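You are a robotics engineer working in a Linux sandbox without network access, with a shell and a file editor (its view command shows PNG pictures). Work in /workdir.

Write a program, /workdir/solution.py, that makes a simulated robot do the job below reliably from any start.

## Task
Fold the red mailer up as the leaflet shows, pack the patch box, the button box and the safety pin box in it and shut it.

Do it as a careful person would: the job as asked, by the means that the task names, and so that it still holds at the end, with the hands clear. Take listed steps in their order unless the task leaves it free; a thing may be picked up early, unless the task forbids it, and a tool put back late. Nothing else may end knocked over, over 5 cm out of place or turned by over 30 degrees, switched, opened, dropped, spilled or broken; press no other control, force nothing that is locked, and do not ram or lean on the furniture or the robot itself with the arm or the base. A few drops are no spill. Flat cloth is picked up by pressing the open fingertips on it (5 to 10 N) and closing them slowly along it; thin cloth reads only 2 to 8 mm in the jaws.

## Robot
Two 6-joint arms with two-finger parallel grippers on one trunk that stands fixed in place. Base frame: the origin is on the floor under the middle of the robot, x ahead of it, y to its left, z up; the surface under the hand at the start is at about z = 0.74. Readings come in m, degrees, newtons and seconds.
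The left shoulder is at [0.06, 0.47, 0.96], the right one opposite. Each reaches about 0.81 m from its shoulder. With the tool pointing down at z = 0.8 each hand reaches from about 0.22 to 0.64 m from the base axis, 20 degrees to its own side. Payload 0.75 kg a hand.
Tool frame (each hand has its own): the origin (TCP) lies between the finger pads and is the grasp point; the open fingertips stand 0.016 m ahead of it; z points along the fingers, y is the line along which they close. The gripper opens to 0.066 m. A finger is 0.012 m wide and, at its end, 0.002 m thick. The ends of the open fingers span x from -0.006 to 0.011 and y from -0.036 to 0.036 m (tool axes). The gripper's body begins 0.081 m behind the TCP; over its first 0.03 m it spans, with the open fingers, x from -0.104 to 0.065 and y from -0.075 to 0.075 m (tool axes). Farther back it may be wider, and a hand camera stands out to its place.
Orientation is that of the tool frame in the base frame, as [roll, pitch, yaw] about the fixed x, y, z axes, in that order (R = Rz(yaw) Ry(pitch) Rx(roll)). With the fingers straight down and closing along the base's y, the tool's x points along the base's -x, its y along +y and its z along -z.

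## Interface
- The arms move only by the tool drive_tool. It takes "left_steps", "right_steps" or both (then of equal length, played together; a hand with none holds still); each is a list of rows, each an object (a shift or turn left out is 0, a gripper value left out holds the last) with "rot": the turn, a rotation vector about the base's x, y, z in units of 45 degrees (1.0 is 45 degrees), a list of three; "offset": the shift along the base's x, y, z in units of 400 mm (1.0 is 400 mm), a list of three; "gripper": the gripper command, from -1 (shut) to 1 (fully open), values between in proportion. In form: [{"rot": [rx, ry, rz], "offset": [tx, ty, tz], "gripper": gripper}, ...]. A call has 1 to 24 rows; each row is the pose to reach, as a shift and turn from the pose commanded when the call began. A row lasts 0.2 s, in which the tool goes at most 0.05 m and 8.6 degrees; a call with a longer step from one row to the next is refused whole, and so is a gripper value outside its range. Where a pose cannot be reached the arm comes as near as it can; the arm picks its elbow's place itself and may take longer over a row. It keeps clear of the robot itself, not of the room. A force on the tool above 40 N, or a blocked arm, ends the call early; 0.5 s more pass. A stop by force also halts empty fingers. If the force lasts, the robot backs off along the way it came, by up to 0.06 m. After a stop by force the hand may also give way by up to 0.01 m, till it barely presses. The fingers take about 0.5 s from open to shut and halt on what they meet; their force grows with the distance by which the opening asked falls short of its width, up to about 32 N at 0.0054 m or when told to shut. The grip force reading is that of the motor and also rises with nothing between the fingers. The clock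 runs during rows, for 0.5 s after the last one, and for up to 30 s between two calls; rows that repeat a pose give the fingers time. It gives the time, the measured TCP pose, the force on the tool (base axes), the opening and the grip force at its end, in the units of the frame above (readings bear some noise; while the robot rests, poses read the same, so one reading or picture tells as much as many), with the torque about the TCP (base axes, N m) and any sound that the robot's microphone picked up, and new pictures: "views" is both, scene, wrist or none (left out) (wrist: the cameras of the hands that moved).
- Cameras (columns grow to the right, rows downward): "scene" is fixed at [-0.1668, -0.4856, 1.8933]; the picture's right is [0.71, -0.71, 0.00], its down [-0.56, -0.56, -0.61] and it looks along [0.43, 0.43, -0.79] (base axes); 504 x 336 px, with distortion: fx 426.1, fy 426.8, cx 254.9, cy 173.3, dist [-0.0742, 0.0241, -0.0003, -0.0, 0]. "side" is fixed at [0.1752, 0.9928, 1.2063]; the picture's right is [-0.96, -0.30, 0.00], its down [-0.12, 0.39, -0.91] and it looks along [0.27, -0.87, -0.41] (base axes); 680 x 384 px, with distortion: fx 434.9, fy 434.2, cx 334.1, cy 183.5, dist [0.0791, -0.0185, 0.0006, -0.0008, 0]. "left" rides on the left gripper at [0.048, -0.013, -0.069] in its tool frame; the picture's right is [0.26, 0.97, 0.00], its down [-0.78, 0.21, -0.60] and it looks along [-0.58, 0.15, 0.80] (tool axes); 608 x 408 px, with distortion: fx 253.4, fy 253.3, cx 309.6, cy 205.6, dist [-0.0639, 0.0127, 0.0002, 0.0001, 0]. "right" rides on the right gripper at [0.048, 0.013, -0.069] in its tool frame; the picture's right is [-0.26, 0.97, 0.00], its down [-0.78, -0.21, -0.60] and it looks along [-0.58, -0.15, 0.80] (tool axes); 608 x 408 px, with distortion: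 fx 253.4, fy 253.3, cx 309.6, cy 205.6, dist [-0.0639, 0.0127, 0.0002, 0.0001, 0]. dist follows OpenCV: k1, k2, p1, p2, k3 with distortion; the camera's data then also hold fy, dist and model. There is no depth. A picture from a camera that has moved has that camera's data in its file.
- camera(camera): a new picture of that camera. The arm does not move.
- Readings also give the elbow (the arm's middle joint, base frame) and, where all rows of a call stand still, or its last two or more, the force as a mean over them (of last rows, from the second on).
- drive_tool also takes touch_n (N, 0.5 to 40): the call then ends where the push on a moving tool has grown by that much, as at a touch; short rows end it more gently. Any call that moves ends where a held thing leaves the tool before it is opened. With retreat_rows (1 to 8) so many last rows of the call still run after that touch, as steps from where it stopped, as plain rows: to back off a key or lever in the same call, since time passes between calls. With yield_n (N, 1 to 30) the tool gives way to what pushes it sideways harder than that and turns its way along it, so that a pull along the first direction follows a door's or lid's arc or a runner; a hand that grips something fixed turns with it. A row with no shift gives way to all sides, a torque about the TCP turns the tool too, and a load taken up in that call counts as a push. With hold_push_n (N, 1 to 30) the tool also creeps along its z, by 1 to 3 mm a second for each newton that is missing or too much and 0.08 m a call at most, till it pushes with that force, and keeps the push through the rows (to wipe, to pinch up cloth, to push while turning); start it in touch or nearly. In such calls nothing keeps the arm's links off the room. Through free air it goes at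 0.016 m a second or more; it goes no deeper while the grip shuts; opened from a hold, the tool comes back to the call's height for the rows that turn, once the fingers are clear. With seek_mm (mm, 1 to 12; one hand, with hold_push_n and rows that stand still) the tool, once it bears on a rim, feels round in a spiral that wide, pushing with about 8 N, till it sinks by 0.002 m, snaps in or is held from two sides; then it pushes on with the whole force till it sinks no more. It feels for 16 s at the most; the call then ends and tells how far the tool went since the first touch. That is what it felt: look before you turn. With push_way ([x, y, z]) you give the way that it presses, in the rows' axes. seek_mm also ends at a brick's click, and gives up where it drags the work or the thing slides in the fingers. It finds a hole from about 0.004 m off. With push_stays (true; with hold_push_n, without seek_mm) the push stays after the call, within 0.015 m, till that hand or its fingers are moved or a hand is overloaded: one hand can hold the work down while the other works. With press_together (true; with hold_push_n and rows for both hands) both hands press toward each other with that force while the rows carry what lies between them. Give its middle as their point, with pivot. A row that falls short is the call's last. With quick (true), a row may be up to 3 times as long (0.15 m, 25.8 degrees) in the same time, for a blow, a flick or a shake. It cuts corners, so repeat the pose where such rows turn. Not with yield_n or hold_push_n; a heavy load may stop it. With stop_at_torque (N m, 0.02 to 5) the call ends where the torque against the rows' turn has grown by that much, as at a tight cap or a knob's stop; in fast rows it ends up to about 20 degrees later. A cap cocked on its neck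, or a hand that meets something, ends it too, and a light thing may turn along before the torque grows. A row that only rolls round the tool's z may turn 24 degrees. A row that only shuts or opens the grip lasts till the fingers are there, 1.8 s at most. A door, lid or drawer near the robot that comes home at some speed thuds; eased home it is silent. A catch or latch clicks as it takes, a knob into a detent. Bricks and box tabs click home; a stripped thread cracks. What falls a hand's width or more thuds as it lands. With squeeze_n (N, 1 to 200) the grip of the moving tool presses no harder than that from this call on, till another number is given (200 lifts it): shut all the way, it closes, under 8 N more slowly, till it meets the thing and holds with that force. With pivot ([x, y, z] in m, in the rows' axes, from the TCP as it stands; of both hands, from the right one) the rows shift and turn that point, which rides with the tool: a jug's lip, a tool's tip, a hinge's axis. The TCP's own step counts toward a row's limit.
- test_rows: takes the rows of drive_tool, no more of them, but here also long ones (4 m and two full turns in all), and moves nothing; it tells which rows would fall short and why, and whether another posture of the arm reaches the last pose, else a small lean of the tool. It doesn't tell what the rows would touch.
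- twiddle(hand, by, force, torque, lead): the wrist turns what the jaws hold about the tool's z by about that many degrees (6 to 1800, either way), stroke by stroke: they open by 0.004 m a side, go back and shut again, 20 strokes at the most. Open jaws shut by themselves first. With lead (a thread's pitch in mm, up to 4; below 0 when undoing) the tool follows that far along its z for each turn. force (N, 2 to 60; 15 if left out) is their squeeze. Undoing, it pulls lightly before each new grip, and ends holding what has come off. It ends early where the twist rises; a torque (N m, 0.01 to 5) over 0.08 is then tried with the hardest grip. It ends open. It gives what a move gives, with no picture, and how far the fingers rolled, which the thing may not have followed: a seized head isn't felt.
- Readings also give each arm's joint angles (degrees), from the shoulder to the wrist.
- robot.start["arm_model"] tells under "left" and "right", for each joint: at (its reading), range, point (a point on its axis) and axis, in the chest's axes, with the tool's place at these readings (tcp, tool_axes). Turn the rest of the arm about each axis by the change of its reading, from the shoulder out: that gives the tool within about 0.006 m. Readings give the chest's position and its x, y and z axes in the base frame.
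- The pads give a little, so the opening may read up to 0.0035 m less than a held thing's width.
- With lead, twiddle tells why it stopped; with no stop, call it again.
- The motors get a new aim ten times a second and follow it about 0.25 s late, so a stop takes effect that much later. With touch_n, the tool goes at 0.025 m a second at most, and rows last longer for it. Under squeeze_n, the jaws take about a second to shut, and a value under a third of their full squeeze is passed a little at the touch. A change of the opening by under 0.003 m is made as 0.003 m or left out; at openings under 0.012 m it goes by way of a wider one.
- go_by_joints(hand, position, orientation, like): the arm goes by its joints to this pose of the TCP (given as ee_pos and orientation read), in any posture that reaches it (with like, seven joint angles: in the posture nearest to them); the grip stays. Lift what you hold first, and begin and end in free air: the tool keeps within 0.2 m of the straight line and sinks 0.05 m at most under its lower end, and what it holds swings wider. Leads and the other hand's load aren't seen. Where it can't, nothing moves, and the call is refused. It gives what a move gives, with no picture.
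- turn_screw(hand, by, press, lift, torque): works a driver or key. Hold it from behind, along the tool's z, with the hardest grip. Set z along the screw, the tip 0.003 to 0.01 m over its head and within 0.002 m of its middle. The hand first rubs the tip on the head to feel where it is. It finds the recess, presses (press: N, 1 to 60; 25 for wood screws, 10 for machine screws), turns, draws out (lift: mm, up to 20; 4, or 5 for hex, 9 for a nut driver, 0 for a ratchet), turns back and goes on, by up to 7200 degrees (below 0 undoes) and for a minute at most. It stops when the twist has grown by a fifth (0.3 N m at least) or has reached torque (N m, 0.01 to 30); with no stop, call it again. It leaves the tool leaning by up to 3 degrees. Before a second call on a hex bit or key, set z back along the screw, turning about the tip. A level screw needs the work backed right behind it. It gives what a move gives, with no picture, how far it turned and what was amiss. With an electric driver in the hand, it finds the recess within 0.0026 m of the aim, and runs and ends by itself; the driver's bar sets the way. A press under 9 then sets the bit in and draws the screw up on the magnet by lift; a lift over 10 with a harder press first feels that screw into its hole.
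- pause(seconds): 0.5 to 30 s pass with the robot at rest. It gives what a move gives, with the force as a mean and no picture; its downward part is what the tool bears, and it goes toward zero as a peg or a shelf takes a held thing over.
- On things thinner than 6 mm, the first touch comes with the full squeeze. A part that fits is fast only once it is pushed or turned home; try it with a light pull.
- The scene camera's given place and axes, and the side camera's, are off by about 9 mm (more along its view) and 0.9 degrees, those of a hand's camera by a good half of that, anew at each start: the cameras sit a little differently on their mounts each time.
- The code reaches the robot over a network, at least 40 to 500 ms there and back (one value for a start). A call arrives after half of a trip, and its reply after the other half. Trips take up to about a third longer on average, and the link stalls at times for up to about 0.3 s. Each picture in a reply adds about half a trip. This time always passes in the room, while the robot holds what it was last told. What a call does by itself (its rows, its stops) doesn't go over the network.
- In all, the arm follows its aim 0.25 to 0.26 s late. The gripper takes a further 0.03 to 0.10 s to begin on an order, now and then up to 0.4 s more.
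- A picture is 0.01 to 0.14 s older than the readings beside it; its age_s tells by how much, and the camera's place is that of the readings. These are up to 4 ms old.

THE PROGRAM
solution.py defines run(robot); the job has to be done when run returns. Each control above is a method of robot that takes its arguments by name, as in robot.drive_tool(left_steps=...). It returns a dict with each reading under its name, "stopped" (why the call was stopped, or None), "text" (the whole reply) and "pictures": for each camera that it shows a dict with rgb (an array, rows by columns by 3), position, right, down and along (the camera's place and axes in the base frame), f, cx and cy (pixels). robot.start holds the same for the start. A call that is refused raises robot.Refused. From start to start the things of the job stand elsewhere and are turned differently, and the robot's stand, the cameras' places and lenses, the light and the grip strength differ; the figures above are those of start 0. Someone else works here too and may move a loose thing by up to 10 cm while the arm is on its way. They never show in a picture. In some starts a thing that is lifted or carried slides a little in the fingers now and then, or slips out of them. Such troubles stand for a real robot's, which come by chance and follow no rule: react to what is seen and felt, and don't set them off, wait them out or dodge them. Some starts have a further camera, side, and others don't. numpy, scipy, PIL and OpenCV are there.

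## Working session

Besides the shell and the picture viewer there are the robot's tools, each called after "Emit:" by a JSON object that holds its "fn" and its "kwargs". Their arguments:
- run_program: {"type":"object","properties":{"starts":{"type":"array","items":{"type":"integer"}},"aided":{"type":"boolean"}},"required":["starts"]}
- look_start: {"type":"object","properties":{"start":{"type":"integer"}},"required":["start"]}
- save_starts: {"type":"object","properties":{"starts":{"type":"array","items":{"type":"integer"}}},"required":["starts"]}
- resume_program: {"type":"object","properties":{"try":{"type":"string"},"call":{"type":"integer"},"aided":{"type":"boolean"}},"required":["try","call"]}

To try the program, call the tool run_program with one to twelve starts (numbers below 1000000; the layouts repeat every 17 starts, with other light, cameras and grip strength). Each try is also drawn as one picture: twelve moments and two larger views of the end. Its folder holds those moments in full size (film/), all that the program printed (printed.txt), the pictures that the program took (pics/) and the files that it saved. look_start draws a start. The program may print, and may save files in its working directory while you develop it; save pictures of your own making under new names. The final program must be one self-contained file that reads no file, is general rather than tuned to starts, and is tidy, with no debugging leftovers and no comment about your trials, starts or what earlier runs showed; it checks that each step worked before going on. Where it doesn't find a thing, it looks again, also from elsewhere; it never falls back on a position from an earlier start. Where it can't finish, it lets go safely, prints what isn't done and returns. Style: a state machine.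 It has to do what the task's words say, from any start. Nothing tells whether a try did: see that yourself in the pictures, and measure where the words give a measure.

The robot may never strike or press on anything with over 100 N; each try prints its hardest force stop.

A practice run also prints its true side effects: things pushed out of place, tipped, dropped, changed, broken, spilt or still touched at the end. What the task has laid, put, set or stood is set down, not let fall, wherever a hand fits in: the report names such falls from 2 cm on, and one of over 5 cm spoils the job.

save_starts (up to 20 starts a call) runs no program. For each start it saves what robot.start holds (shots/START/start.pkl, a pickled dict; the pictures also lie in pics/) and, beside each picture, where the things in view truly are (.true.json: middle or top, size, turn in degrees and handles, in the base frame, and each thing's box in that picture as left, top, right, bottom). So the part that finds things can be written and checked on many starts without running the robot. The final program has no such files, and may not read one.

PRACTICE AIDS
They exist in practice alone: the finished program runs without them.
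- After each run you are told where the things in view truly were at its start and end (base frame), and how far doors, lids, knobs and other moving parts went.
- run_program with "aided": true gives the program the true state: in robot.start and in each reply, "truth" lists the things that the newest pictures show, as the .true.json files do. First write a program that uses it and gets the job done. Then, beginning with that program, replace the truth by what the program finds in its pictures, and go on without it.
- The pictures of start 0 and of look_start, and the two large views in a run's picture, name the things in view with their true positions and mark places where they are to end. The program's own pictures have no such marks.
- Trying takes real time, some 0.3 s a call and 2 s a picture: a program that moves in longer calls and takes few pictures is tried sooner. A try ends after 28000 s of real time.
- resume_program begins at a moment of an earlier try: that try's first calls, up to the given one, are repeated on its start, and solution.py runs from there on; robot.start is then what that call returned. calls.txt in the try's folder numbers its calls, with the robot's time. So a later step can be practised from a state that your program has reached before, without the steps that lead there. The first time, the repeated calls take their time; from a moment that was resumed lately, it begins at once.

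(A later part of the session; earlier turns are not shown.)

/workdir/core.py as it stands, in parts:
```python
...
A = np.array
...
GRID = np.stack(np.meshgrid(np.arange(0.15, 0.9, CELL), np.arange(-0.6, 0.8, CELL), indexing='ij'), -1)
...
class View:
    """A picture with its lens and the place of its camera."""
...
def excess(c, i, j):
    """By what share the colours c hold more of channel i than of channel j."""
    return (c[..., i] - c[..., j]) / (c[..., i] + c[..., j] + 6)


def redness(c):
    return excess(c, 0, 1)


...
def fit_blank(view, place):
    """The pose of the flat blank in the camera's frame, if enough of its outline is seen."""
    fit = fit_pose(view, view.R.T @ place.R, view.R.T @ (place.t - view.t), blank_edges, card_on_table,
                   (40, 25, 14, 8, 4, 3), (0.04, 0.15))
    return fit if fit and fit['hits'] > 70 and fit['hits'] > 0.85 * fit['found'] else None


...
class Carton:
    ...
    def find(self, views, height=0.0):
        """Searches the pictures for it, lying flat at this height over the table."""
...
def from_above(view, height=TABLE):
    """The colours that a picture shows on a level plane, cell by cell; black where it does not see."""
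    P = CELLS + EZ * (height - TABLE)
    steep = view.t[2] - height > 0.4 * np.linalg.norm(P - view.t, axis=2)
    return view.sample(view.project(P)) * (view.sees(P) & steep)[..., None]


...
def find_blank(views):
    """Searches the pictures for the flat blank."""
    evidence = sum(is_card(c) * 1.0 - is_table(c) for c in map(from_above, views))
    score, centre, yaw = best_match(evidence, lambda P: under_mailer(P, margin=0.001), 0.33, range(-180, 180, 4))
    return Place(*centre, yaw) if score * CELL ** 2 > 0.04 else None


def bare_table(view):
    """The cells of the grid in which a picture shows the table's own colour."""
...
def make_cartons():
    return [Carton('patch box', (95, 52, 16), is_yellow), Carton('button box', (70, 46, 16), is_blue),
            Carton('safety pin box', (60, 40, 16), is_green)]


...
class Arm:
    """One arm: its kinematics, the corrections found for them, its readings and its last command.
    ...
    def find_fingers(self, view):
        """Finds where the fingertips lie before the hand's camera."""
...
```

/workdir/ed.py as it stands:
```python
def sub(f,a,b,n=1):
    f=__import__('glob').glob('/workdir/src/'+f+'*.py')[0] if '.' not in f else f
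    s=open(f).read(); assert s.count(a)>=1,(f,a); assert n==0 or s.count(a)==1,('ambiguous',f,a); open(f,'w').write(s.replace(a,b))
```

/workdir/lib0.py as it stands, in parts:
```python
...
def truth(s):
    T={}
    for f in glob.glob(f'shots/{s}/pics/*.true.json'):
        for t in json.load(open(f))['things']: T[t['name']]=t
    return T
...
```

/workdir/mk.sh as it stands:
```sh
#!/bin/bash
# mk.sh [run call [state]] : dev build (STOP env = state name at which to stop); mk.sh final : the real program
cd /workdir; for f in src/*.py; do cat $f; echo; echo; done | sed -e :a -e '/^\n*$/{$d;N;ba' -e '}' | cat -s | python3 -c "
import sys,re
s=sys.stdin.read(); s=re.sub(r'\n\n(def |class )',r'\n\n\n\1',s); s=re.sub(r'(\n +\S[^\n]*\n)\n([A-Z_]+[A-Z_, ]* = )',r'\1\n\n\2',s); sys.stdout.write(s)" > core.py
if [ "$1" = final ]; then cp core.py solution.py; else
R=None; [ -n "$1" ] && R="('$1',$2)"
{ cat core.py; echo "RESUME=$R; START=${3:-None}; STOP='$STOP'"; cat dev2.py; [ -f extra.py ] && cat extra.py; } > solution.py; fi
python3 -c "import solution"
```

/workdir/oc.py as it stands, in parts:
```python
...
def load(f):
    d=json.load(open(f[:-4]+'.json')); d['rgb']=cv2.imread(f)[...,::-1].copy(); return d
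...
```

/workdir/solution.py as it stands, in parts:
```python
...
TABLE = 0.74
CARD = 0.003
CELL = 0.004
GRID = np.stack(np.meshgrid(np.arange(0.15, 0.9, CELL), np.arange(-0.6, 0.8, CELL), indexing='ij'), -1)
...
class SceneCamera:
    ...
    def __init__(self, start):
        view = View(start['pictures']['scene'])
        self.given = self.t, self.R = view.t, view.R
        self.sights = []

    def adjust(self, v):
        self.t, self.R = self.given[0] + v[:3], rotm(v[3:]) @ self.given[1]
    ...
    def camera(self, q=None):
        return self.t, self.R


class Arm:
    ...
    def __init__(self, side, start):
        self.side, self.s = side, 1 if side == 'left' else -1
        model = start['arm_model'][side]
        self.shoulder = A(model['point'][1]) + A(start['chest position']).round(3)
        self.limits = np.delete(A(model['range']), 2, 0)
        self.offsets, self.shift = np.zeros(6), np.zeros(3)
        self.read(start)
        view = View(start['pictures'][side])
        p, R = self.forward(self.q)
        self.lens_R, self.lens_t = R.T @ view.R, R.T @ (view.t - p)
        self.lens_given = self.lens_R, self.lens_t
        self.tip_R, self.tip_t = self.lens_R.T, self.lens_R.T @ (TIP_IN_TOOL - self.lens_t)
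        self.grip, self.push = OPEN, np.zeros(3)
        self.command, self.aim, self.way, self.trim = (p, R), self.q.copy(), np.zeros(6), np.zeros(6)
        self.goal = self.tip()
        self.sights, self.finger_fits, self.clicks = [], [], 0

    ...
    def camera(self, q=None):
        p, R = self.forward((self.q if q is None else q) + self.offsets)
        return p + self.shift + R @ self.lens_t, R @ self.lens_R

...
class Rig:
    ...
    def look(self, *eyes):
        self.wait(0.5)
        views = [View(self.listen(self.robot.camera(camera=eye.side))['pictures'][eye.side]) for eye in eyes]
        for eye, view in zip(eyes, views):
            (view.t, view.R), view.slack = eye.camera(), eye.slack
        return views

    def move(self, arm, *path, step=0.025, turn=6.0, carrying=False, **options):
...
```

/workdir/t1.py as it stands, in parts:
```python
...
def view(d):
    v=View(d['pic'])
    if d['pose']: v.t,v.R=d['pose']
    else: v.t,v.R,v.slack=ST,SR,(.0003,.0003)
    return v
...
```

```bash
cd /workdir && ls shots | tr '\n' ' '; echo; cat src/b2_models.py; grep -n "View(" src/*.py
```

```text
0 1 10 1000 1001 1002 1003 1004 1005 1006 1007 1008 1009 1010 1011 1012 1013 1014 1015 1016 1017 1018 1019 1020 1021 1022 1023 1024 1025 1026 1027 1028 1029 1030 1031 1032 1033 1034 1035 1036 1037 1038 1039 1040 1041 1042 1043 1044 1045 1046 1047 1048 1049 1050 1051 1052 1053 1054 1055 1056 1057 1058 1059 11 12 13 14 15 16 17 18 19 2 20 21 22 23 24 25 26 27 28 29 3 30 31 32 33 34 35 36 4 5 6 7 72 8 9 
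def fit_shape(views, shape, x, slack, reaches):
    """Fits the parameters x of a jointed shape to its edges in several pictures, which may each be a little off.

    Gives the parameters, their spread, and for each edge point that was sought whether it was hit."""
    start, x, size = A(x, float), A(x, float), len(x)
    views = [copy.copy(view) for view in views]
    slack = np.concatenate([slack, *(np.repeat(view.slack, 3) for view in views)])
    gone = np.zeros(len(slack))
    for reach in reaches:
        Rs, ts = shape.frames(x)
        nudged = [shape.frames(x + e * 1e-4) for e in np.eye(size)]
        dR, dt = A([R - Rs for R, _ in nudged]) / 1e-4, A([t - ts for _, t in nudged]) / 1e-4
        rows, misses, seen = [np.zeros((0, len(slack)))], [[]], [np.zeros(0, bool)]
        for i, view in enumerate(views):
            pixels = int(np.clip(view.K[0, 0] * reach / np.linalg.norm(ts[0] - view.t), 3, 45))
            for rate, part, P, along, outward in shape.edges(view, Rs, ts):
                if len(P) == 0:
                    continue
                Q = (P - view.t) @ view.R
                uv, n = view.normals(Q, along @ view.R, outward @ view.R)
                found, good = find_edges(view, uv, n, pixels, rate)
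                G = view.gradients(Q, n)
                local = np.einsum('nj,njk->nk', P - ts[part], Rs[part])
                J = np.zeros((len(P), len(slack)))
                J[:, :size] = np.einsum('nj,mnj->nm', G @ view.R.T,
                                        np.einsum('mnjk,nk->mnj', dR[:, part], local) + dt[:, part])
                J[:, size + 6 * i:size + 6 * i + 6] = -np.hstack([G, np.cross(Q, G)])
                rows.append(J[good])
                misses.append(np.sum((found - uv) * n, 1)[good])
                seen.append(good)
        J, miss, step = np.vstack(rows), np.concatenate(misses), np.zeros(len(slack))
        for _ in range(8):
            left = miss - J @ step
            scale = max(0.6, 1.5 * np.median(abs(left))) if len(left) else 1
            weight = 1 / (1 + (left / scale) ** 2) ** 2 / (2 * scale) ** 2
            info = J.T @ (J * weight[:, None]) + np.diag(slack ** -2.0)
            step = np.linalg.solve(info, J.T @ (weight * miss) - gone / slack ** 2)
        gone += step
        x = start + gone[:size]
        for view, v in zip(views, step[size:].reshape(-1, 6)):
            view.t, view.R = view.t + view.R @ v[:3], view.R @ rotm(v[3:])
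    hit = np.concatenate(seen)
    hit[hit.copy()] = abs(miss - J @ step) < 1.2
    return x, np.sqrt(np.diag(np.linalg.inv(info)))[:size], hit


class Mailer:
    """The mailer as a jointed shape; its parameters are x, y, yaw and the angles of all creases."""

    names = list(PANELS)
    hulls = [cv2.convexHull(p[3].astype('float32'))[:, 0].astype(float) for p in PANELS.values()]
    part, points, normals, creased = outline_points()

    def frames(self, x):
        place, frames = Place(*x[:3]), panel_frames(dict(zip(self.names[1:], x[3:]))).values()
        return A([place.R @ R for R, _ in frames]), A([place.t + place.R @ (t + R[:, 2] * CARD / 2) for R, t in frames])

    def depth(self, eye, rays, Rs, ts):
        """How far along each ray the first panel lies."""
        first = np.full(len(rays), np.inf)
        for hull, R, t in zip(self.hulls, Rs, ts):
            origin, way = (eye - t) @ R, rays @ R
            far = -origin[2] / (way[:, 2] + 1e-12)
            out = (np.roll(hull, -1, 0) - hull)[:, ::-1] * [1, -1]
            within = np.all((origin[:2] + way[:, :2] * far[:, None]) @ out.T < np.sum(out * hull, 1), 1)
            first = np.where(within & (far > 0), np.minimum(first, far), first)
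        return first

    def edges(self, view, Rs, ts):
        """The edges in view: those with no card behind them, and cut edges that show as lines on card."""
        R = Rs[self.part]
        P = np.einsum('njk,nk->nj', R, self.points) + ts[self.part]
        out, up = np.einsum('njk,nk->nj', R, self.normals), R[:, :, 2]
        along, ray, far = np.cross(up, out), P - view.t, np.linalg.norm(P - view.t, axis=1)
        across = np.cross(along, ray)
        across *= (np.sign(np.sum(across * out, 1)) / np.linalg.norm(across, axis=1))[:, None]
        pixel, band = far / view.K[0, 0], CARD * abs(np.sum(across * up, 1))
        facing = (np.sum(ray * out, 1) < 0) & ~self.creased
        inner, here, close, outer = (self.depth(view.t, ray + across * (gap + k * pixel)[:, None], Rs, ts) * far - far
                                     for gap, k in ((0, -3), (-0.0002, 0), (0.0006, 0), (CARD / 2, 2.5)))
        outer = np.minimum(close, outer)
        shown = (here > -0.003) & np.isfinite(inner) & view.sees(P)
        rim = shown & np.isinf(outer)
        line = shown & facing & (outer > 0.008) & ~rim & (band > 0.5 * pixel) & (band < 6.5 * pixel)
        edge = P + across * np.where(self.creased, CARD / 2, band * np.where(facing, -0.1, 0.5))[:, None]
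        return [(card_on_light, self.part[rim], edge[rim], along[rim], across[rim]),
                (cut_on_card, self.part[line], P[line], along[line], across[line])]

    def belied(self, view, x):
        """For each panel, at how many points of its outline the picture has table inside or card outside."""
        _, part, P, _, across = self.edges(view, *self.frames(x))[0]
        if len(P) == 0:
            return np.zeros(len(self.names))
        step = across * 4 * np.linalg.norm(P - view.t, axis=1, keepdims=True) / view.K[0, 0]
        inner, outer = view.sample(view.project(A([P - step, P + step])))
        return np.bincount(part, is_table(inner) | (is_card(outer) & (outer[:, 0] > 45)), len(self.names))


def fit_mailer(views, place, angles, loose, far=0.012):
    """The mailer's place and crease angles as the pictures show them; loose: how far each angle may be off."""
    shape = Mailer()
    creases = shape.names[1:]
    x, spread, hit = fit_shape(
        views, shape, [place.x, place.y, place.yaw] + [angles.get(k, 0) for k in creases],
        [far, far, far * 300] + [loose.get(k, 0.7) for k in creases], (far, far * 0.6, 0.005, 0.003, 0.002))
    wrong = sum(shape.belied(view, x) for view in views)
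    sure = hit.sum() - wrong.sum() > 0.25 * len(hit) and max(*spread[:2], spread[2] / 500) < 0.002
    return dict(place=Place(*x[:3]), angles=dict(zip(creases, x[3:])), wrong=dict(zip(shape.names, wrong)),
                score=hit.sum() - 2 * wrong.sum(), sure=sure)


def amend(views, best, loose):
    """Improves a fit that the pictures belie, by trying other places and other angles for the creases in question."""
    for _ in range(5):
        place, angles, creases = best['place'], best['angles'], set()
        for panel in (panel for panel, count in best['wrong'].items() if count > 10):
            while panel:
                creases.add(panel)
                panel = PANELS[panel][0]
        fits = [fit_mailer(views, place, angles | {crease: angles[crease] + change}, loose | {crease: 6})
                for crease in creases - {'base'} for change in (-11, 11)]
        if sum(best['wrong'].values()) > 50:
            fits += [fit_mailer(views, Place(*(A([place.x, place.y, place.yaw]) + change)), angles, loose)
                     for sign in (1, -1) for change in sign * np.diag([0.012, 0.012, 6])]
        fit = max(fits, key=lambda other: other['score'], default=best)
        if fit['score'] < best['score'] + 15:
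            break
        best = fit
    return best


def cover_card(views, place, angles):
    """The place within a hand's breadth of this one at which the mailer covers the most card in the pictures."""
    flat, shifts = (np.stack(np.meshgrid(span, span, [0]), -1).reshape(-1, 3)
                    for span in (np.arange(-0.24, 0.32, 0.02), np.arange(-0.12, 0.125, 0.01)))
    P = np.vstack([flat[under_mailer(flat, [name])] @ R.T + t for name, (R, t) in panel_frames(angles).items()])
    options = []
    for yaw in place.yaw + np.arange(-32, 33, 4):
        Q = P @ rz(yaw).T + place.t + shifts[:, None]
        colours = [view.sample(view.project(Q)) * view.sees(Q)[..., None] for view in views]
        score = sum(is_card(c).sum(1) - is_table(c).sum(1) for c in colours)
        options.append((score.max(), Place(*(place.t + shifts[score.argmax()])[:2], yaw)))
    return max(options, key=lambda option: option[0])[1]


class Carton:
    """One of the small boxes as a shape; its parameters are its place, its yaw and its pitch."""

    def __init__(self, name, size, paint):
        self.name, self.size, self.paint = name, A(size) / 1000, paint
        self.centre, self.yaw, self.pitch, self.on_card = None, 0.0, 0.0, False

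    def frames(self, x):
        return A([rz(x[3]) @ rot(EY, x[4])]), A([x[:3]])

    def edges(self, view, Rs, ts):
        """The edges of its silhouette."""
        eye, half, found = (view.t - ts[0]) @ Rs[0], self.size / 2, []
        for i, j, k in ((0, 1, 2), (1, 2, 0), (2, 0, 1)):
            for a, b in ((1, 1), (1, -1), (-1, 1), (-1, -1)):
                if (a * eye[j] > half[j]) != (b * eye[k] > half[k]):
                    out = a * np.eye(3)[j] + b * np.eye(3)[k]
                    for s in np.arange(0.003 - half[i], half[i] - 0.002, 0.003):
                        found.append((out * half + s * np.eye(3)[i], np.eye(3)[i], out))
        P, along, out = (A(column) @ Rs[0].T for column in zip(*found))
        seen = view.sees(P + ts[0])
        return [(self.on_ground, np.zeros(seen.sum(), int), P[seen] + ts[0], along[seen], out[seen])]

    def on_ground(self, c):
        """Rates each step of the profiles c as a change from this box, which may glare, to what it lies on."""
        own = self.paint(c)
        if self.on_card:
            ground, inside = is_card(c) & ~own, own | ((c.min(2) > 45) & (redness(c) < 0.1))
        else:
            ground, inside = (is_table(c) | is_card(c)) & ~own, own | is_white(c)
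        ok = (inside[:, :-14] | inside[:, 2:-12] | inside[:, 4:-10]) & ground[:, 12:-2] & ground[:, 14:]
        tint = c / (c.sum(2, keepdims=True) + 12)
        score = np.where(ok, abs(tint[:, 5:-9] - tint[:, 9:-5]).sum(2), -9)
        beyond = tint[np.arange(len(c)), score.argmax(1) + 13]
        return score, 500 * abs(tint - beyond[:, None]).sum(2)

    def footprint(self, margin=(0, 0)):
        """Points that cover its outline from above."""
        x, y = self.size[:2] / 2 + margin
        grid = np.stack(np.meshgrid(np.linspace(-x, x, 9), np.linspace(-y, y, 5), [0]), -1).reshape(-1, 3)
        return self.centre + grid @ rz(self.yaw).T

    def moved(self, centre, yaw):
        other = copy.copy(self)
        other.centre, other.yaw = centre, yaw
        return other

    def covers(self, P, margin=(0, 0)):
        """Which of the points lie over or under it."""
        return np.all(abs((P - self.centre) @ rz(self.yaw))[..., :2] < self.size[:2] / 2 + margin, -1)

    def fit(self, views, centre, yaw, held=False):
        """Takes the pose that the pictures show near the given one, if they show the box there."""
        fits = [fit_shape(views, self, [*centre, yaw, self.pitch if held else 0],
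                          [far, far, 0.008 if held else 0.002, 8, 10 if held else 0.3], (far, far * 0.6, 0.003, 0.002))
                for far in (0.008, 0.018)]
        x, spread, hit = max(fits, key=lambda fit: fit[2].sum())
        if hit.sum() < (20 if held else 30) or max(spread[:2]) > 0.003:
            return False
        self.centre, self.yaw, self.pitch = x[:3], x[3], x[4]
        return True

    def find(self, views, height=0.0):
        """Searches the pictures for it, lying flat at this height over the table."""
        top = TABLE + height + self.size[2]
        own, other = np.zeros((2, *GRID.shape[:2]), 'float32')
        for view in views:
            c = from_above(view, top)
            paint = self.paint(c)
            label = is_white(c) & (cv2.blur(paint * 1.0, (15, 15)) > 0.04)
            own += paint & (GRID[..., 0] < 0.72)
            other += 0.5 * label - ((is_table(c) | is_card(c)) & ~paint)
        half = self.size[:2] / 2
        for _ in range(3):
            _, centre, yaw = best_match(own + other, lambda P: np.where(
                np.all(abs(P) < half, -1), 1, -0.5 * np.all(abs(P) < half + 0.012, -1)), 0.07, range(0, 180, 6),
                cv2.blur(own, (15, 15)) > 0.08)
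            if centre is None:
                break
            if self.fit(views, [*centre, top - self.size[2] / 2], yaw):
                return True
            own[np.linalg.norm(GRID - centre, axis=2) < 0.05] = 0
        return False


def from_above(view, height=TABLE):
    """The colours that a picture shows on a level plane, cell by cell; black where it does not see."""
    P = CELLS + EZ * (height - TABLE)
    steep = view.t[2] - height > 0.4 * np.linalg.norm(P - view.t, axis=2)
    return view.sample(view.project(P)) * (view.sees(P) & steep)[..., None]


def best_match(evidence, template, radius, yaws, allowed=True):
    """The score, the place and the yaw at which a template agrees best with the evidence on the grid."""
    span = np.arange(-round(radius / CELL), round(radius / CELL) + 1) * CELL
    P, best = np.stack(np.meshgrid(span, span, indexing='ij'), -1), (0, None, None)
    for yaw in yaws:
        kernel = template(P @ rz(yaw)[:2, :2]).astype('float32')
        score = cv2.filter2D(evidence.astype('float32'), -1, kernel, borderType=cv2.BORDER_CONSTANT) * allowed
        if score.max() > best[0]:
            best = score.max(), GRID[np.unravel_index(score.argmax(), score.shape)], yaw
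    return best


def under_mailer(P, names=PANELS, margin=0.0):
    """Which of the points, given in metres in the mailer's frame, lie on these panels of the flat blank."""
    within = np.zeros(P.shape[:-1], bool)
    for name, hull in zip(Mailer.names, Mailer.hulls):
        if name in names:
            out = A([unit(d) for d in np.roll(hull, -1, 0) - hull])[:, ::-1] * [1, -1]
            within |= np.all(P[..., :2] @ out.T < np.sum(out * hull, 1) + margin, -1)
    return within


def gap_to_mailer(P, place, angles):
    """How near the points come to any panel."""
    P, gap = place.local(P) / 1000, np.inf
    for hull, (R, t) in zip(Mailer.hulls, panel_frames(angles).values()):
        Q, out = (P - t) @ R, A([unit(d) for d in np.roll(hull, -1, 0) - hull])[:, ::-1] * [1, -1]
        beside = (Q[:, :2] @ out.T - np.sum(out * hull, 1)).max(1)
        gap = min(gap, np.hypot(np.maximum(beside, 0), Q[:, 2] - CARD / 2).min() - CARD / 2)
    return gap


def find_blank(views):
    """Searches the pictures for the flat blank."""
    evidence = sum(is_card(c) * 1.0 - is_table(c) for c in map(from_above, views))
    score, centre, yaw = best_match(evidence, lambda P: under_mailer(P, margin=0.001), 0.33, range(-180, 180, 4))
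    return Place(*centre, yaw) if score * CELL ** 2 > 0.04 else None


def bare_table(view):
    """The cells of the grid in which a picture shows the table's own colour."""
    c = cv2.blur(from_above(view), (2, 2))
    tint, green = c / (c.sum(2, keepdims=True) + 1e-6) - 1 / 3, is_table(c)
    if green.sum() < 500:
        return green & False
    usual = np.median(tint[green], 0)
    return green & (np.linalg.norm(tint - usual, axis=2) < 0.55 * np.linalg.norm(usual))


def cells(grid, P):
    """The values of a grid at these points."""
    i, j = np.moveaxis(np.round((P[..., :2] - GRID[0, 0]) / CELL).astype(int), -1, 0)
    return grid[np.clip(i, 0, grid.shape[0] - 1), np.clip(j, 0, grid.shape[1] - 1)]


def clearance(free):
    """How far each cell of a grid lies from the nearest one that is not free."""
    return cv2.distanceTransform(free.astype('uint8'), cv2.DIST_L2, 5) * CELL


def make_cartons():
    return [Carton('patch box', (95, 52, 16), is_yellow), Carton('button box', (70, 46, 16), is_blue),
            Carton('safety pin box', (60, 40, 16), is_green)]


src/c_arm.py:23:        view = View(start['pictures']['scene'])
src/c_arm.py:50:        view = View(start['pictures'][side])
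src/c_arm.py:271:        views = [View(self.listen(self.robot.camera(camera=eye.side))['pictures'][eye.side]) for eye in eyes]
```

```bash
cd /workdir && cat > wb.py <<'E'
import glob,pickle,os,core
from core import *
np.set_printoptions(precision=3,suppress=True,linewidth=170)
def tint(v):
    c=from_above(v)[(GRID[...,0]>.3)&(GRID[...,0]<.6)&(abs(GRID[...,1]-.1)<.45)]
    card=c[(redness(c)>.3)&(excess(c,1,2)<.25)&(c[:,0]>30)]
    t=c[(c[:,1]>20)&(redness(c)<.12)&(excess(c,1,2)>0.02)&(excess(c,1,2)<.32)]
    f=lambda c:(np.median(c[:,0]/c[:,1]),np.median(c[:,2]/c[:,1]),np.median(c[:,1]),len(c)) if len(c)>50 else (np.nan,)*3+(len(c),)
    return f(t)+f(card)
if __name__=='__main__':
  rows={k:[] for k in ('scene','left','right')}
  for d in sorted(glob.glob('shots/*'),key=lambda d:int(d[6:])):
    S=pickle.load(open(d+'/start.pkl','rb'))
    for k in rows: rows[k].append((int(d[6:]),*tint(View(S['pictures'][k]))))
  for k,r in rows.items():
    r=A(r); print(k); print(np.nanpercentile(r[:,1:],[0,5,25,50,75,95,100],axis=0))
    print(' warm',r[np.argsort(-r[:,1])[:5],:4].tolist().__repr__()[:0], r[np.argsort(-r[:,1])[:5],:4]); print(' cold',r[np.argsort(r[:,1])[:3],:4])
  pickle.dump(rows,open('v/wb.pkl','wb'))
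E
python3 wb.py
```

```text
scene
[[    0.747     0.774    64.719  5243.        2.255     0.819    33.111  3011.   ]
 [    0.788     0.784    77.227  5776.85      2.322     0.838    41.609  4058.55 ]
 [    0.812     0.811    86.131  7446.75      2.423     0.872    47.21   5288.5  ]
 [    0.826     0.834    93.456  8550.        2.466     0.902    51.892  6008.5  ]
 [    0.846     0.853   103.293  9475.25      2.526     0.926    57.438  6377.   ]
 [    0.88      0.892   127.347 10334.75      2.642     0.976    72.459  6672.75 ]
 [    0.933     0.947   146.    10726.        2.783     1.022    78.406  6820.   ]]
 warm  [[  25.       0.933    0.777   80.631]
 [1010.       0.91     0.832   90.639]
 [1024.       0.895    0.835   93.349]
 [1026.       0.889    0.811  100.377]
 [  13.       0.881    0.801   88.12 ]]
 cold [[   5.       0.747    0.884   86.15 ]
 [1051.       0.757    0.914   82.238]
 [  35.       0.774    0.901   81.527]]
left
[[   0.706    0.73    62.738 2163.       2.208    0.785   30.078 3983.   ]
 [   0.772    0.768   80.887 2904.95     2.301    0.826   40.149 4787.25 ]
 [   0.792    0.804   93.503 3583.25     2.393    0.875   47.378 5787.   ]
 [   0.818    0.829  101.36  4365.       2.472    0.903   52.656 6208.5  ]
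 [   0.846    0.853  110.081 5269.5      2.568    0.937   57.706 6516.75 ]
 [   0.881    0.901  121.4   6322.55     2.676    0.99    63.38  6725.8  ]
 [   1.006    0.924  134.077 7456.       3.056    1.018   70.156 6894.   ]]
 warm  [[  72.       1.006    0.73    89.029]
 [1037.       0.918    0.755   92.589]
 [1025.       0.886    0.753  111.375]
 [1026.       0.883    0.806   92.621]
 [1018.       0.882    0.783   88.   ]]
 cold [[  21.       0.706    0.891   87.908]
 [1050.       0.72     0.924   80.098]
 [1006.       0.758    0.875  100.521]]
right
[[    0.758     0.764    69.486  5740.        2.271     0.816    35.645  1043.   ]
 [    0.776     0.781    76.192  6298.7       2.325     0.842    42.113  1471.65 ]
 [    0.804     0.816    85.095  6769.        2.401     0.881    50.265  2271.5  ]
 [    0.819     0.838    94.39   7067.5       2.463     0.909    55.65   2695.   ]
 [    0.841     0.858    99.719  7447.5       2.516     0.94     59.737  2956.   ]
 [    0.874     0.888   112.833  8514.1       2.622     0.976    68.911  3399.8  ]
 [    0.897     0.941   123.262 10466.        2.744     1.04     76.921  4697.   ]]
 warm  [[  14.       0.897    0.789   96.367]
 [1026.       0.895    0.791   86.473]
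 [1015.       0.89     0.789   90.521]
 [1028.       0.885    0.764   93.975]
 [  21.       0.876    0.78    87.799]]
 cold [[  11.       0.758    0.846   81.219]
 [1035.       0.759    0.865   88.773]
 [  26.       0.767    0.91    91.707]]
```

```bash
cd /workdir && for f in sv.py sa.py sb.py tb5.py; do echo "== $f"; cat $f; done; nproc; ls runs/069_*/sv_*.pkl | wc -l;  ls runs/07[03]_*/sv_*.pkl | wc -l; ls runs/069_*/bx_*.pkl runs/07[03]_*/bx_*.pkl | wc -l; ls -d runs/069_* runs/07[03]_*; python3 - <<'E'
from wb import *
from oc import load
for d in ('runs/075_start72','runs/075_start71'):
  for k in ('left','scene'):
    fs=sorted(glob.glob(d+'/pics/*_%s.png'%k))[:14]
    print(d,k); print(A([tint(View(load(f)))[:3] for f in fs]).T)
E
```

```text
== sv.py
"sv.py run n... : redo surveys, overlay (fit cyan/yellow) into v/a.png"
import sys,pickle,lab,solution
from solution import *
def load(f):
    d=pickle.load(open(f,'rb')); V=[]
    for x in d['views']:
        v=View.__new__(View); v.__dict__.update(x); v.rgb=v.rgb.astype('float32'); V.append(v)
    d['V']=V; d['pl']=Place(d['place']['x'],d['place']['y'],d['place']['yaw']); return d
def draw(v,place,ang,sc=2):
    im=cv2.resize((255*(v.rgb/255)**.7).astype('uint8')[...,::-1],None,fx=sc,fy=sc,interpolation=cv2.INTER_CUBIC); M=Mailer(); Rs,ts=M.frames([place.x,place.y,place.yaw]+[ang.get(k,0) for k in M.names[1:]])
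    for (rate,part,P,al,ac),col in zip(M.edges(v,Rs,ts),((255,255,0),(0,255,255))):
        for u in v.project(P): cv2.circle(im,tuple(((u+.5)*sc-.5).round().astype(int)),1,col,-1)
    return im
def redo(d):
    B=Bench.__new__(Bench); B.place=d['pl']; B.angles=dict(d['angles']); B.scene=None
    class R: look=staticmethod(lambda *e:d['V'])
    B.rig=R; return B,B.survey(*[None]*(len(d['V'])-1),**d['guess'])
if __name__=='__main__':
    rows=[]
    for n in sys.argv[2:]:
        d=load(lab.rd(sys.argv[1])+'/sv_%04d.pkl'%int(n)); B,b=redo(d); print(n,b['hits'],b['sought'],{k:(round(a),round(d['true'].get(k,999)),b['share'][k]) for k,a in b['angles'].items() if abs(a)>3})
        ims=[draw(v,b['place'],b['angles'],1.5) for v in d['V']]; H=max(i.shape[0] for i in ims); rows.append(np.hstack([np.pad(i,((0,H-i.shape[0]),(0,0),(0,0))) for i in ims]))
    W=max(r.shape[1] for r in rows); cv2.imwrite('v/a.png',np.vstack([np.pad(r,((0,0),(0,W-r.shape[1]),(0,0))) for r in rows]))
== sa.py
"sa.py run n : per-start results of a survey"
from sv import *
for n in sys.argv[2:]:
    d=load(lab.rd(sys.argv[1])+'/sv_%04d.pkl'%int(n)); g=d['guess']; A0=d['angles']
    loose={k:1.0 if abs(a)<4 else 3.0 for k,a in A0.items()}|dict.fromkeys(g,10.0)
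    for a in [A0|dict(zip(g,v)) for v in zip(*g.values())]+[A0|d['true']]:
        b=fit_mailer(d['V'],d['pl'],a,loose); print(n,[round(a[k]) for k in g],b['hits'],b['score'],{k:round(v) for k,v in b['angles'].items() if k in g or k in('front','back','lid')},{k:int(v) for k,v in b['wrong'].items() if v>3})
== sb.py
"sb.py runs... : all surveys again; prints those with errors"
from sv import *
import glob,time,multiprocessing as mp
cv2.setNumThreads(1)
def one(f):
    d=load(f); t=time.time()
    try: B,b=redo(d)
    except Trouble: return f,'TROUBLE',None
    e=exact_place(d['T']); T=d['true']
    bad={k:'%.0f/%.0f'%(a,T[k]) for k,a in B.angles.items() if k in T and abs(a-T[k])>(3 if k in('front','back','lid') else 6) and (k in d['guess'] or k in('front','back','lid') or abs(a-d['angles'][k])>5)}
    return f,'s%d/%d t%.0f %s %s'%(b['score'],b['sought'],time.time()-t,'tilt' if d['T']['red mailer']['tilt'] else '',bad),(A([*e.local(B.place.t)[:2],B.place.yaw-e.yaw]),bool(bad))
if __name__=='__main__':
  with mp.Pool(2) as P:
    for run in sys.argv[1:]:
        R=P.map(one,sorted(glob.glob(lab.rd(run)+'/sv_*.pkl'))); med=np.median([r[2][0] for r in R if r[2]],0); print(run,len(R),'median',med.round(1))
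        for f,s,x in R:
            if not x or x[1] or abs(x[0]-med).max()>2.5: print('  ',f[-8:-4],s,x and (x[0]-med).round(1))
== tb5.py
"tb5.py runs: Carton.find on all saved views; colours of the paint"
from sv import *
import glob,multiprocessing as mp,core
cv2.setNumThreads(1)
def one(f):
    d=pickle.load(open(f,'rb')); T=d['T']
    if d['held'] or not T or T['centre'][2]>.753: return None
    V=[]
    for x in d['views']:
        v=View.__new__(View); v.__dict__.update(x); v.rgb=v.rgb.astype('float32'); V.append(v)
    b=[c for c in core.make_cartons() if c.name==d['name']][0]; b.on_card=T['centre'][2]>.7495
    ok=b.find(V,CARD*b.on_card); e=np.linalg.norm((b.centre-T['centre'])[:2])*1e3 if ok else -1
    t=b.moved(A(T['centre'])+EZ*.008,T['yaw']); c=V[0].sample(V[0].project(t.footprint((-.003,-.003))[None]))[0]; m=b.paint(c)
    return f,len(V),b.on_card,e,m.mean(),np.median(c[m].max(1)) if m.any() else 0,d['ok']
if __name__=='__main__':
    F=sorted(sum((glob.glob('runs/%s_*/bx_*.pkl'%r) for r in sys.argv[1:]),[]))
    with mp.Pool(2) as P: R=[r for r in P.map(one,F) if r]
    print(len(R),'missed',sum(r[3]<0 for r in R),'wrong',sum(r[3]>12 for r in R))
    for r in R:
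        if r[3]>12 or r[3]<0 and (r[1]>1 or not r[2]): print(r[0][5:],r[1],r[2],'%.0f %.2f %.0f'%r[3:6],r[6])
    for k in ('pat','but','saf'): print(k,np.percentile([r[5] for r in R if k in r[0][-8:] and r[4]>.2],[0,2,10,50]).round())
2
479
525
711
runs/069_start10
runs/069_start12
runs/069_start14
runs/069_start15
runs/069_start16
runs/069_start18
runs/069_start3
runs/069_start30
runs/069_start4
runs/069_start6
runs/069_start7
runs/069_start8
runs/070_start12
runs/070_start15
runs/070_start37
runs/070_start39
runs/070_start40
runs/070_start41
runs/070_start43
runs/070_start44
runs/070_start45
runs/070_start48
runs/070_start51
runs/070_start53
runs/073_start69
runs/073_start86
runs/075_start72 left
[[  1.    1.    1.    1.    1.    1.    1.    1.    1.    1.    1.    1.    1.    1. ]
 [  0.7   0.7   0.7   0.7   0.7   0.7   0.7   0.8   0.7   0.7   0.7   0.7   0.7   0.7]
 [ 89.   93.7  91.   90.9  98.3  95.7  94.  112.3  99.5 100.3  89.2 103.  105.5  94. ]]
runs/075_start72 scene
[[  0.8   0.8   0.8   0.8   0.8   0.8   0.8   0.8   0.8   0.8   0.8   0.8   0.8]
 [  0.8   0.8   0.8   0.8   0.8   0.8   0.8   0.8   0.8   0.8   0.8   0.8   0.8]
 [ 96.6 100.3  98.9 101.5 102.  101.1 102.1 101.1 101.7 101.2 101.8 101.1 102. ]]
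runs/075_start71 left
[[  0.8   0.8   0.8   1.    0.8   0.8   0.8   0.8   0.8   0.8   0.8   0.8   0.8   0.8]
 [  0.8   0.8   0.8   0.9   0.8   0.8   0.8   0.8   0.8   0.8   0.8   0.8   0.8   0.8]
 [105.1 101.8 116.7  24.4 125.2 124.2 109.  128.1 106.7 131.9 108.2 117.5 109.  114.2]]
runs/075_start71 scene
[[ 0.8  0.8  0.8  0.8  0.8  0.8  0.8  0.8  0.8  0.8  0.8  0.8  0.8  0.8]
 [ 0.8  0.8  0.8  0.8  0.8  0.8  0.8  0.8  0.8  0.8  0.8  0.8  0.8  0.8]
 [73.  89.7 89.7 87.7 90.  89.2 92.4 88.  90.1 90.  81.7 85.8 77.5 86. ]]
```

```bash
cd /workdir && python3 - <<'E'
from ed import sub
sub('b2','''def best_match(''','''def white_balance(view):
    """The gains that take a camera's colour cast out of its pictures, judged by the table in one of them."""
    c = from_above(view)[(abs(GRID[..., 0] - 0.45) < 0.15) & (abs(GRID[..., 1] - 0.1) < 0.45)]
    red, green, blue = c.T
    c = c[(green > 40) & (green * green > 1.15 * red * blue)]
    return TABLE_TINT / np.median(c / c[:, 1:2], 0) if len(c) > 500 else np.ones(3)


def best_match(''')
sub('a_','''CARD = 0.003
''','''TABLE_TINT = A([0.82, 1, 0.83])
CARD = 0.003
''')
sub('c_','''        self.sights = []

    def adjust''','''        self.gains, self.sights = white_balance(view), []

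    def adjust''')
sub('c_','''        self.lens_given = self.lens_R, self.lens_t
''','''        self.lens_given, self.gains = (self.lens_R, self.lens_t), white_balance(view)
''')
sub('c_','''            (view.t, view.R), view.slack = eye.camera(), eye.slack
''','''            (view.t, view.R), view.slack = eye.camera(), eye.slack
            view.rgb *= eye.gains
''')
sub('oc.py','''q=None
''','''q=None; v.rgb*=eye.gains
''')
E
./mk.sh final; cp old/final_075.py solution.py; python3 oc.py runs/075_start72; cat t3.py
```

```text
miss 0.58 [2, 8, 5] 0.41374319261137427 0.3331702524222933 2.360551594529095 [1, 1, 1, 1, 1, 1, 1, 1, 1, 1, 1, 1, 1, 0, 1, 1]
miss 0.58 [2, 8, 5] 0.41374874078882207 0.3331635131704288 2.3626636445967932 [1, 1, 1, 1, 1, 1, 1, 1, 1, 1, 1, 1, 1, 0, 1, 1]
scene 0 332 339 z [-0.   0.   0.1 -0.  -0.2  0.1] mm [ 0.  -0.1 -0.1] deg [ 0. -0.  0.]
scene 0 337 337 z [ 0.  -0.  -0.1  0.  -0.   0. ] mm [-0.  0.  0.] deg [-0. -0.  0.]
left off [-0.2  0.  -0.  -2.5  1.7 -2.6] shift [ 1.1 -2.5 -0.3] lens [-6.5  0.9 11.2] [-0.1 -0.3  0. ] tip [ 3.4  0.2 16.3] [ 0.1 -0.2 -0.1]
[[  2.  -12.4  83.1   0.1  -0.   -0.3]
 [  2.  -12.4  83.1   0.1  -0.1  -0.3]
 [  2.  -12.4  83.1   0.2  -0.1  -0.3]
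 [  2.1 -12.4  83.1   0.2  -0.1  -0.2]
 [  2.1 -12.4  83.1   0.1  -0.1  -0.3]
 [  2.1 -12.4  83.2   0.2  -0.1  -0.2]
 [  2.1 -12.4  83.    0.2  -0.1  -0.2]
 [  2.1 -12.4  83.1   0.1  -0.2  -0.3]]
left 0 206 207 z [-0.5 -0.4 -0.2 -0.7 -0.1  1.2] mm [-0.2 -0.3 -0.1] deg [ 0.1 -0.1 -0. ]
left 0 211 214 z [-0.5  0.3  0.7 -0.  -0.7 -1. ] mm [ 0.4 -0.  -0.2] deg [-0.1 -0.  -0. ]
left 0 175 177 z [ 0.7 -1.1 -1.1 -1.  -0.2  1.7] mm [-0.5  0.8 -0.7] deg [ 0.1 -0.2 -0.1]
left 0 213 215 z [ 1.7  0.1  0.2 -0.8 -0.2  0.3] mm [ 0.3  0.8 -0. ] deg [ 0.  -0.1 -0. ]
left 0 218 221 z [ 0.3  0.9  1.1  1.7 -0.3 -0.8] mm [-0.  -0.6 -0. ] deg [0.2 0.1 0. ]
left 0 162 164 z [ 0.3 -0.7 -0.4 -0.5 -0.3 -0.2] mm [-0.3 -0.3 -0.4] deg [ 0.1 -0.1 -0. ]
left 0 197 197 z [ 0.  -0.1 -0.6  0.8  0.7 -1.2] mm [ 0.1  0.1 -0. ] deg [0.  0.  0.1]
left 0 157 158 z [-1.2  0.5  0.   0.2 -0.9  0. ] mm [ 0.2  0.4 -0.2] deg [ 0.1 -0.1 -0.1]
right off [ 0.9  0.1 -0.2 -1.1 -1.2  1.4] shift [-0.9  2.8 -0.6] lens [-1.6 -0.1  0. ] [ 0.2 -0.3  0. ] tip [ 2.7  0.1 16.3] [ 0.  -0.2 -0.5]
[[ -0.8 -15.6  95.3   0.    0.2  -0.3]
 [ -0.8 -15.6  95.2   0.1   0.4  -0.4]
 [ -0.8 -15.6  95.2   0.1   0.4  -0.3]
 [ -0.8 -15.6  95.2   0.    0.5  -0.3]
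 [ -0.8 -15.6  95.2   0.1   0.5  -0.3]]
right 0 277 277 z [ 0.1 -0.4  0.3 -0.1  0.   0.3] mm [-0.1  0.  -0.2] deg [ 0.  0. -0.]
right 0 253 254 z [-0.3  0.6  0.5 -0.4 -0.2 -0.4] mm [0.4 0.2 0. ] deg [-0.  -0.1 -0. ]
right 0 288 292 z [ 0.3 -0.3  0.6  0.   0.2 -0.1] mm [-0.2  0.2 -0.2] deg [ 0. -0.  0.]
right 0 239 251 z [-0.3  0.1 -0.5 -0.2 -0.  -0. ] mm [ 0.  -0.2  0.1] deg [ 0. -0. -0.]
right 0 170 172 z [ 0.4  0.4 -0.2  0.3 -0.1  0.1] mm [-0.2 -0.1  0.1] deg [-0. -0. -0.]
import pickle,time,lib0,lab
from core import *
ims=[]
for s in range(17):
    S=pickle.load(open(f'shots/{s}/start.pkl','rb')); T=lib0.truth(s); V={k:View(p) for k,p in S['pictures'].items()}; t=time.time()
    pl=find_blank([V['scene'],V['left'],V['right']]); m=T['red mailer']; line='%d blank %s %.1fs '%(s,A([(pl.x-m['centre'][0])*1e3,(pl.y-m['centre'][1])*1e3,pl.yaw-m['yaw']-90]).round(),time.time()-t)
    for k in ('left','right','scene'):
        f=fit_blank(V[k],pl); line+=' %s:%s'%(k[0],f and f['hits'])
        if f: V[k].R=lib0.mframe(T)[1]@f['R'].T if 'red mailer left outer wall' in T and 'red mailer right inner wall' in T and 0 else rz(m['yaw']+90)@f['R'].T; V[k].t=A([*m['centre'][:2],TABLE])-V[k].R@f['t']
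    for a in ('left','right'): arm=Arm(a,S); arm.find_fingers(View(S['pictures'][a])); line+=' '+str(len(arm.finger_fits))
    for c in make_cartons():
        ok=c.find([V['right']]); b=T[c.name]; line+=' %s'%(np.append((c.centre-b['centre'])[:2]*1e3,(c.yaw-b['yaw']+90)%180-90).round() if ok else None)
    print(line); free=sum(bare_table(V[k])*1 for k in ('left','right','scene')); ims.append((free*85).astype('uint8')[::-1,::-1])
ims+=[ims[0]*0]*3; cv2.imwrite('v/a.png',np.vstack([np.hstack(ims[i:i+4]) for i in range(0,20,4)]))
```

```bash
cd /workdir && cat > t17.py <<'E'
import pickle,time,lib0,glob,multiprocessing as mp
from core import *
cv2.setNumThreads(1); np.set_printoptions(precision=2,suppress=True,linewidth=170)
def one(s):
    S=pickle.load(open(f'shots/{s}/start.pkl','rb')); T=lib0.truth(s); out=[]
    for wb in (0,1):
        V={k:View(S['pictures'][k]) for k in ('scene','left','right')}; G={k:white_balance(v) for k,v in V.items()}
        if wb:
            for k in V: V[k].rgb*=G[k]
        pl=find_blank([V['scene']]); m=T['red mailer']; e=math.hypot(pl.x-m['centre'][0],pl.y-m['centre'][1])*1e3 if pl else 999
        fs=[fit_blank(V[k],pl) if pl else None for k in V]; fi=[]
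        for a in ('left','right'): arm=Arm(a,S); arm.find_fingers(V[a]); fi.append(arm.finger_fits[0][2]*1e3 if arm.finger_fits else 0)
        bx=[]
        for c in make_cartons():
            ok=c.find([V['right']]); b=T[c.name]; bx.append(np.linalg.norm((c.centre-b['centre'])[:2]*1e3) if ok else -1)
        out.append([e]+[f['hits'] if f else 0 for f in fs]+fi+bx+[bare_table(V['scene']).sum()])
    return s,out,A(list(G.values()))
if __name__=='__main__':
    with mp.Pool(2) as P: R=P.map(one,sorted(int(d[6:]) for d in glob.glob('shots/*')))
    O=A([r[1] for r in R]); G=A([r[2] for r in R]); print('gains',G.min((0,1)),G.max((0,1)),(G==1).all(2).sum())
    for wb in (0,1):
        o=O[:,wb]; print(wb,'blank err max',o[:,0].max(),'nofit',(o[:,1:4]==0).sum(0),'hits',o[:,1:4].mean(0),'nofinger',(o[:,4:6]==0).sum(0),'z',np.percentile(o[:,4:6][o[:,4:6]>0],[0,5,50,95,100]),'box missed',(o[:,6:9]<0).sum(0),'wrong',(o[:,6:9]>45).sum(0),'free',np.percentile(o[:,9],[0,50]))
    for r in R:
        if r[1][1][1]==0 or r[1][1][0]>45 or max(r[1][1][6:9])>45: print(r[0],A(r[1]).round())
E
time python3 t17.py
```

```text
gains [0.82 1.   0.87] [1.16 1.   1.14] 0
0 blank err max 52.49761899362762 nofit [ 0  1 71] hits [305.82 278.95  23.33] nofinger [1 3] z [ 83.12  87.13  96.35 106.68 108.89] box missed [0 0 1] wrong [0 0 0] free [14514.  20767.5]
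1 blank err max 52.49761899362762 nofit [ 0  0 70] hits [307.19 282.36  24.11] nofinger [0 3] z [ 81.93  87.06  96.32 106.66 108.9 ] box missed [0 0 1] wrong [0 0 0] free [14674.  20839.5]
23 [[   52.   243.   330.     0.   102.    93.    24.    20.    28. 20238.]
 [   52.   243.   329.     0.   102.    93.    24.    20.    28. 19991.]]
25 [[   49.   268.   287.     0.    96.    96.     5.     7.     5. 17774.]
 [   49.   286.   289.     0.    96.    96.     5.     7.     4. 19610.]]
1030 [[   46.   357.   329.     0.    89.    94.    29.    28.    35. 20778.]
 [   46.   359.   325.     0.    89.    94.    29.    28.    35. 20805.]]
real	7m54.574s
user	12m5.170s
sys	0m8.450s
```

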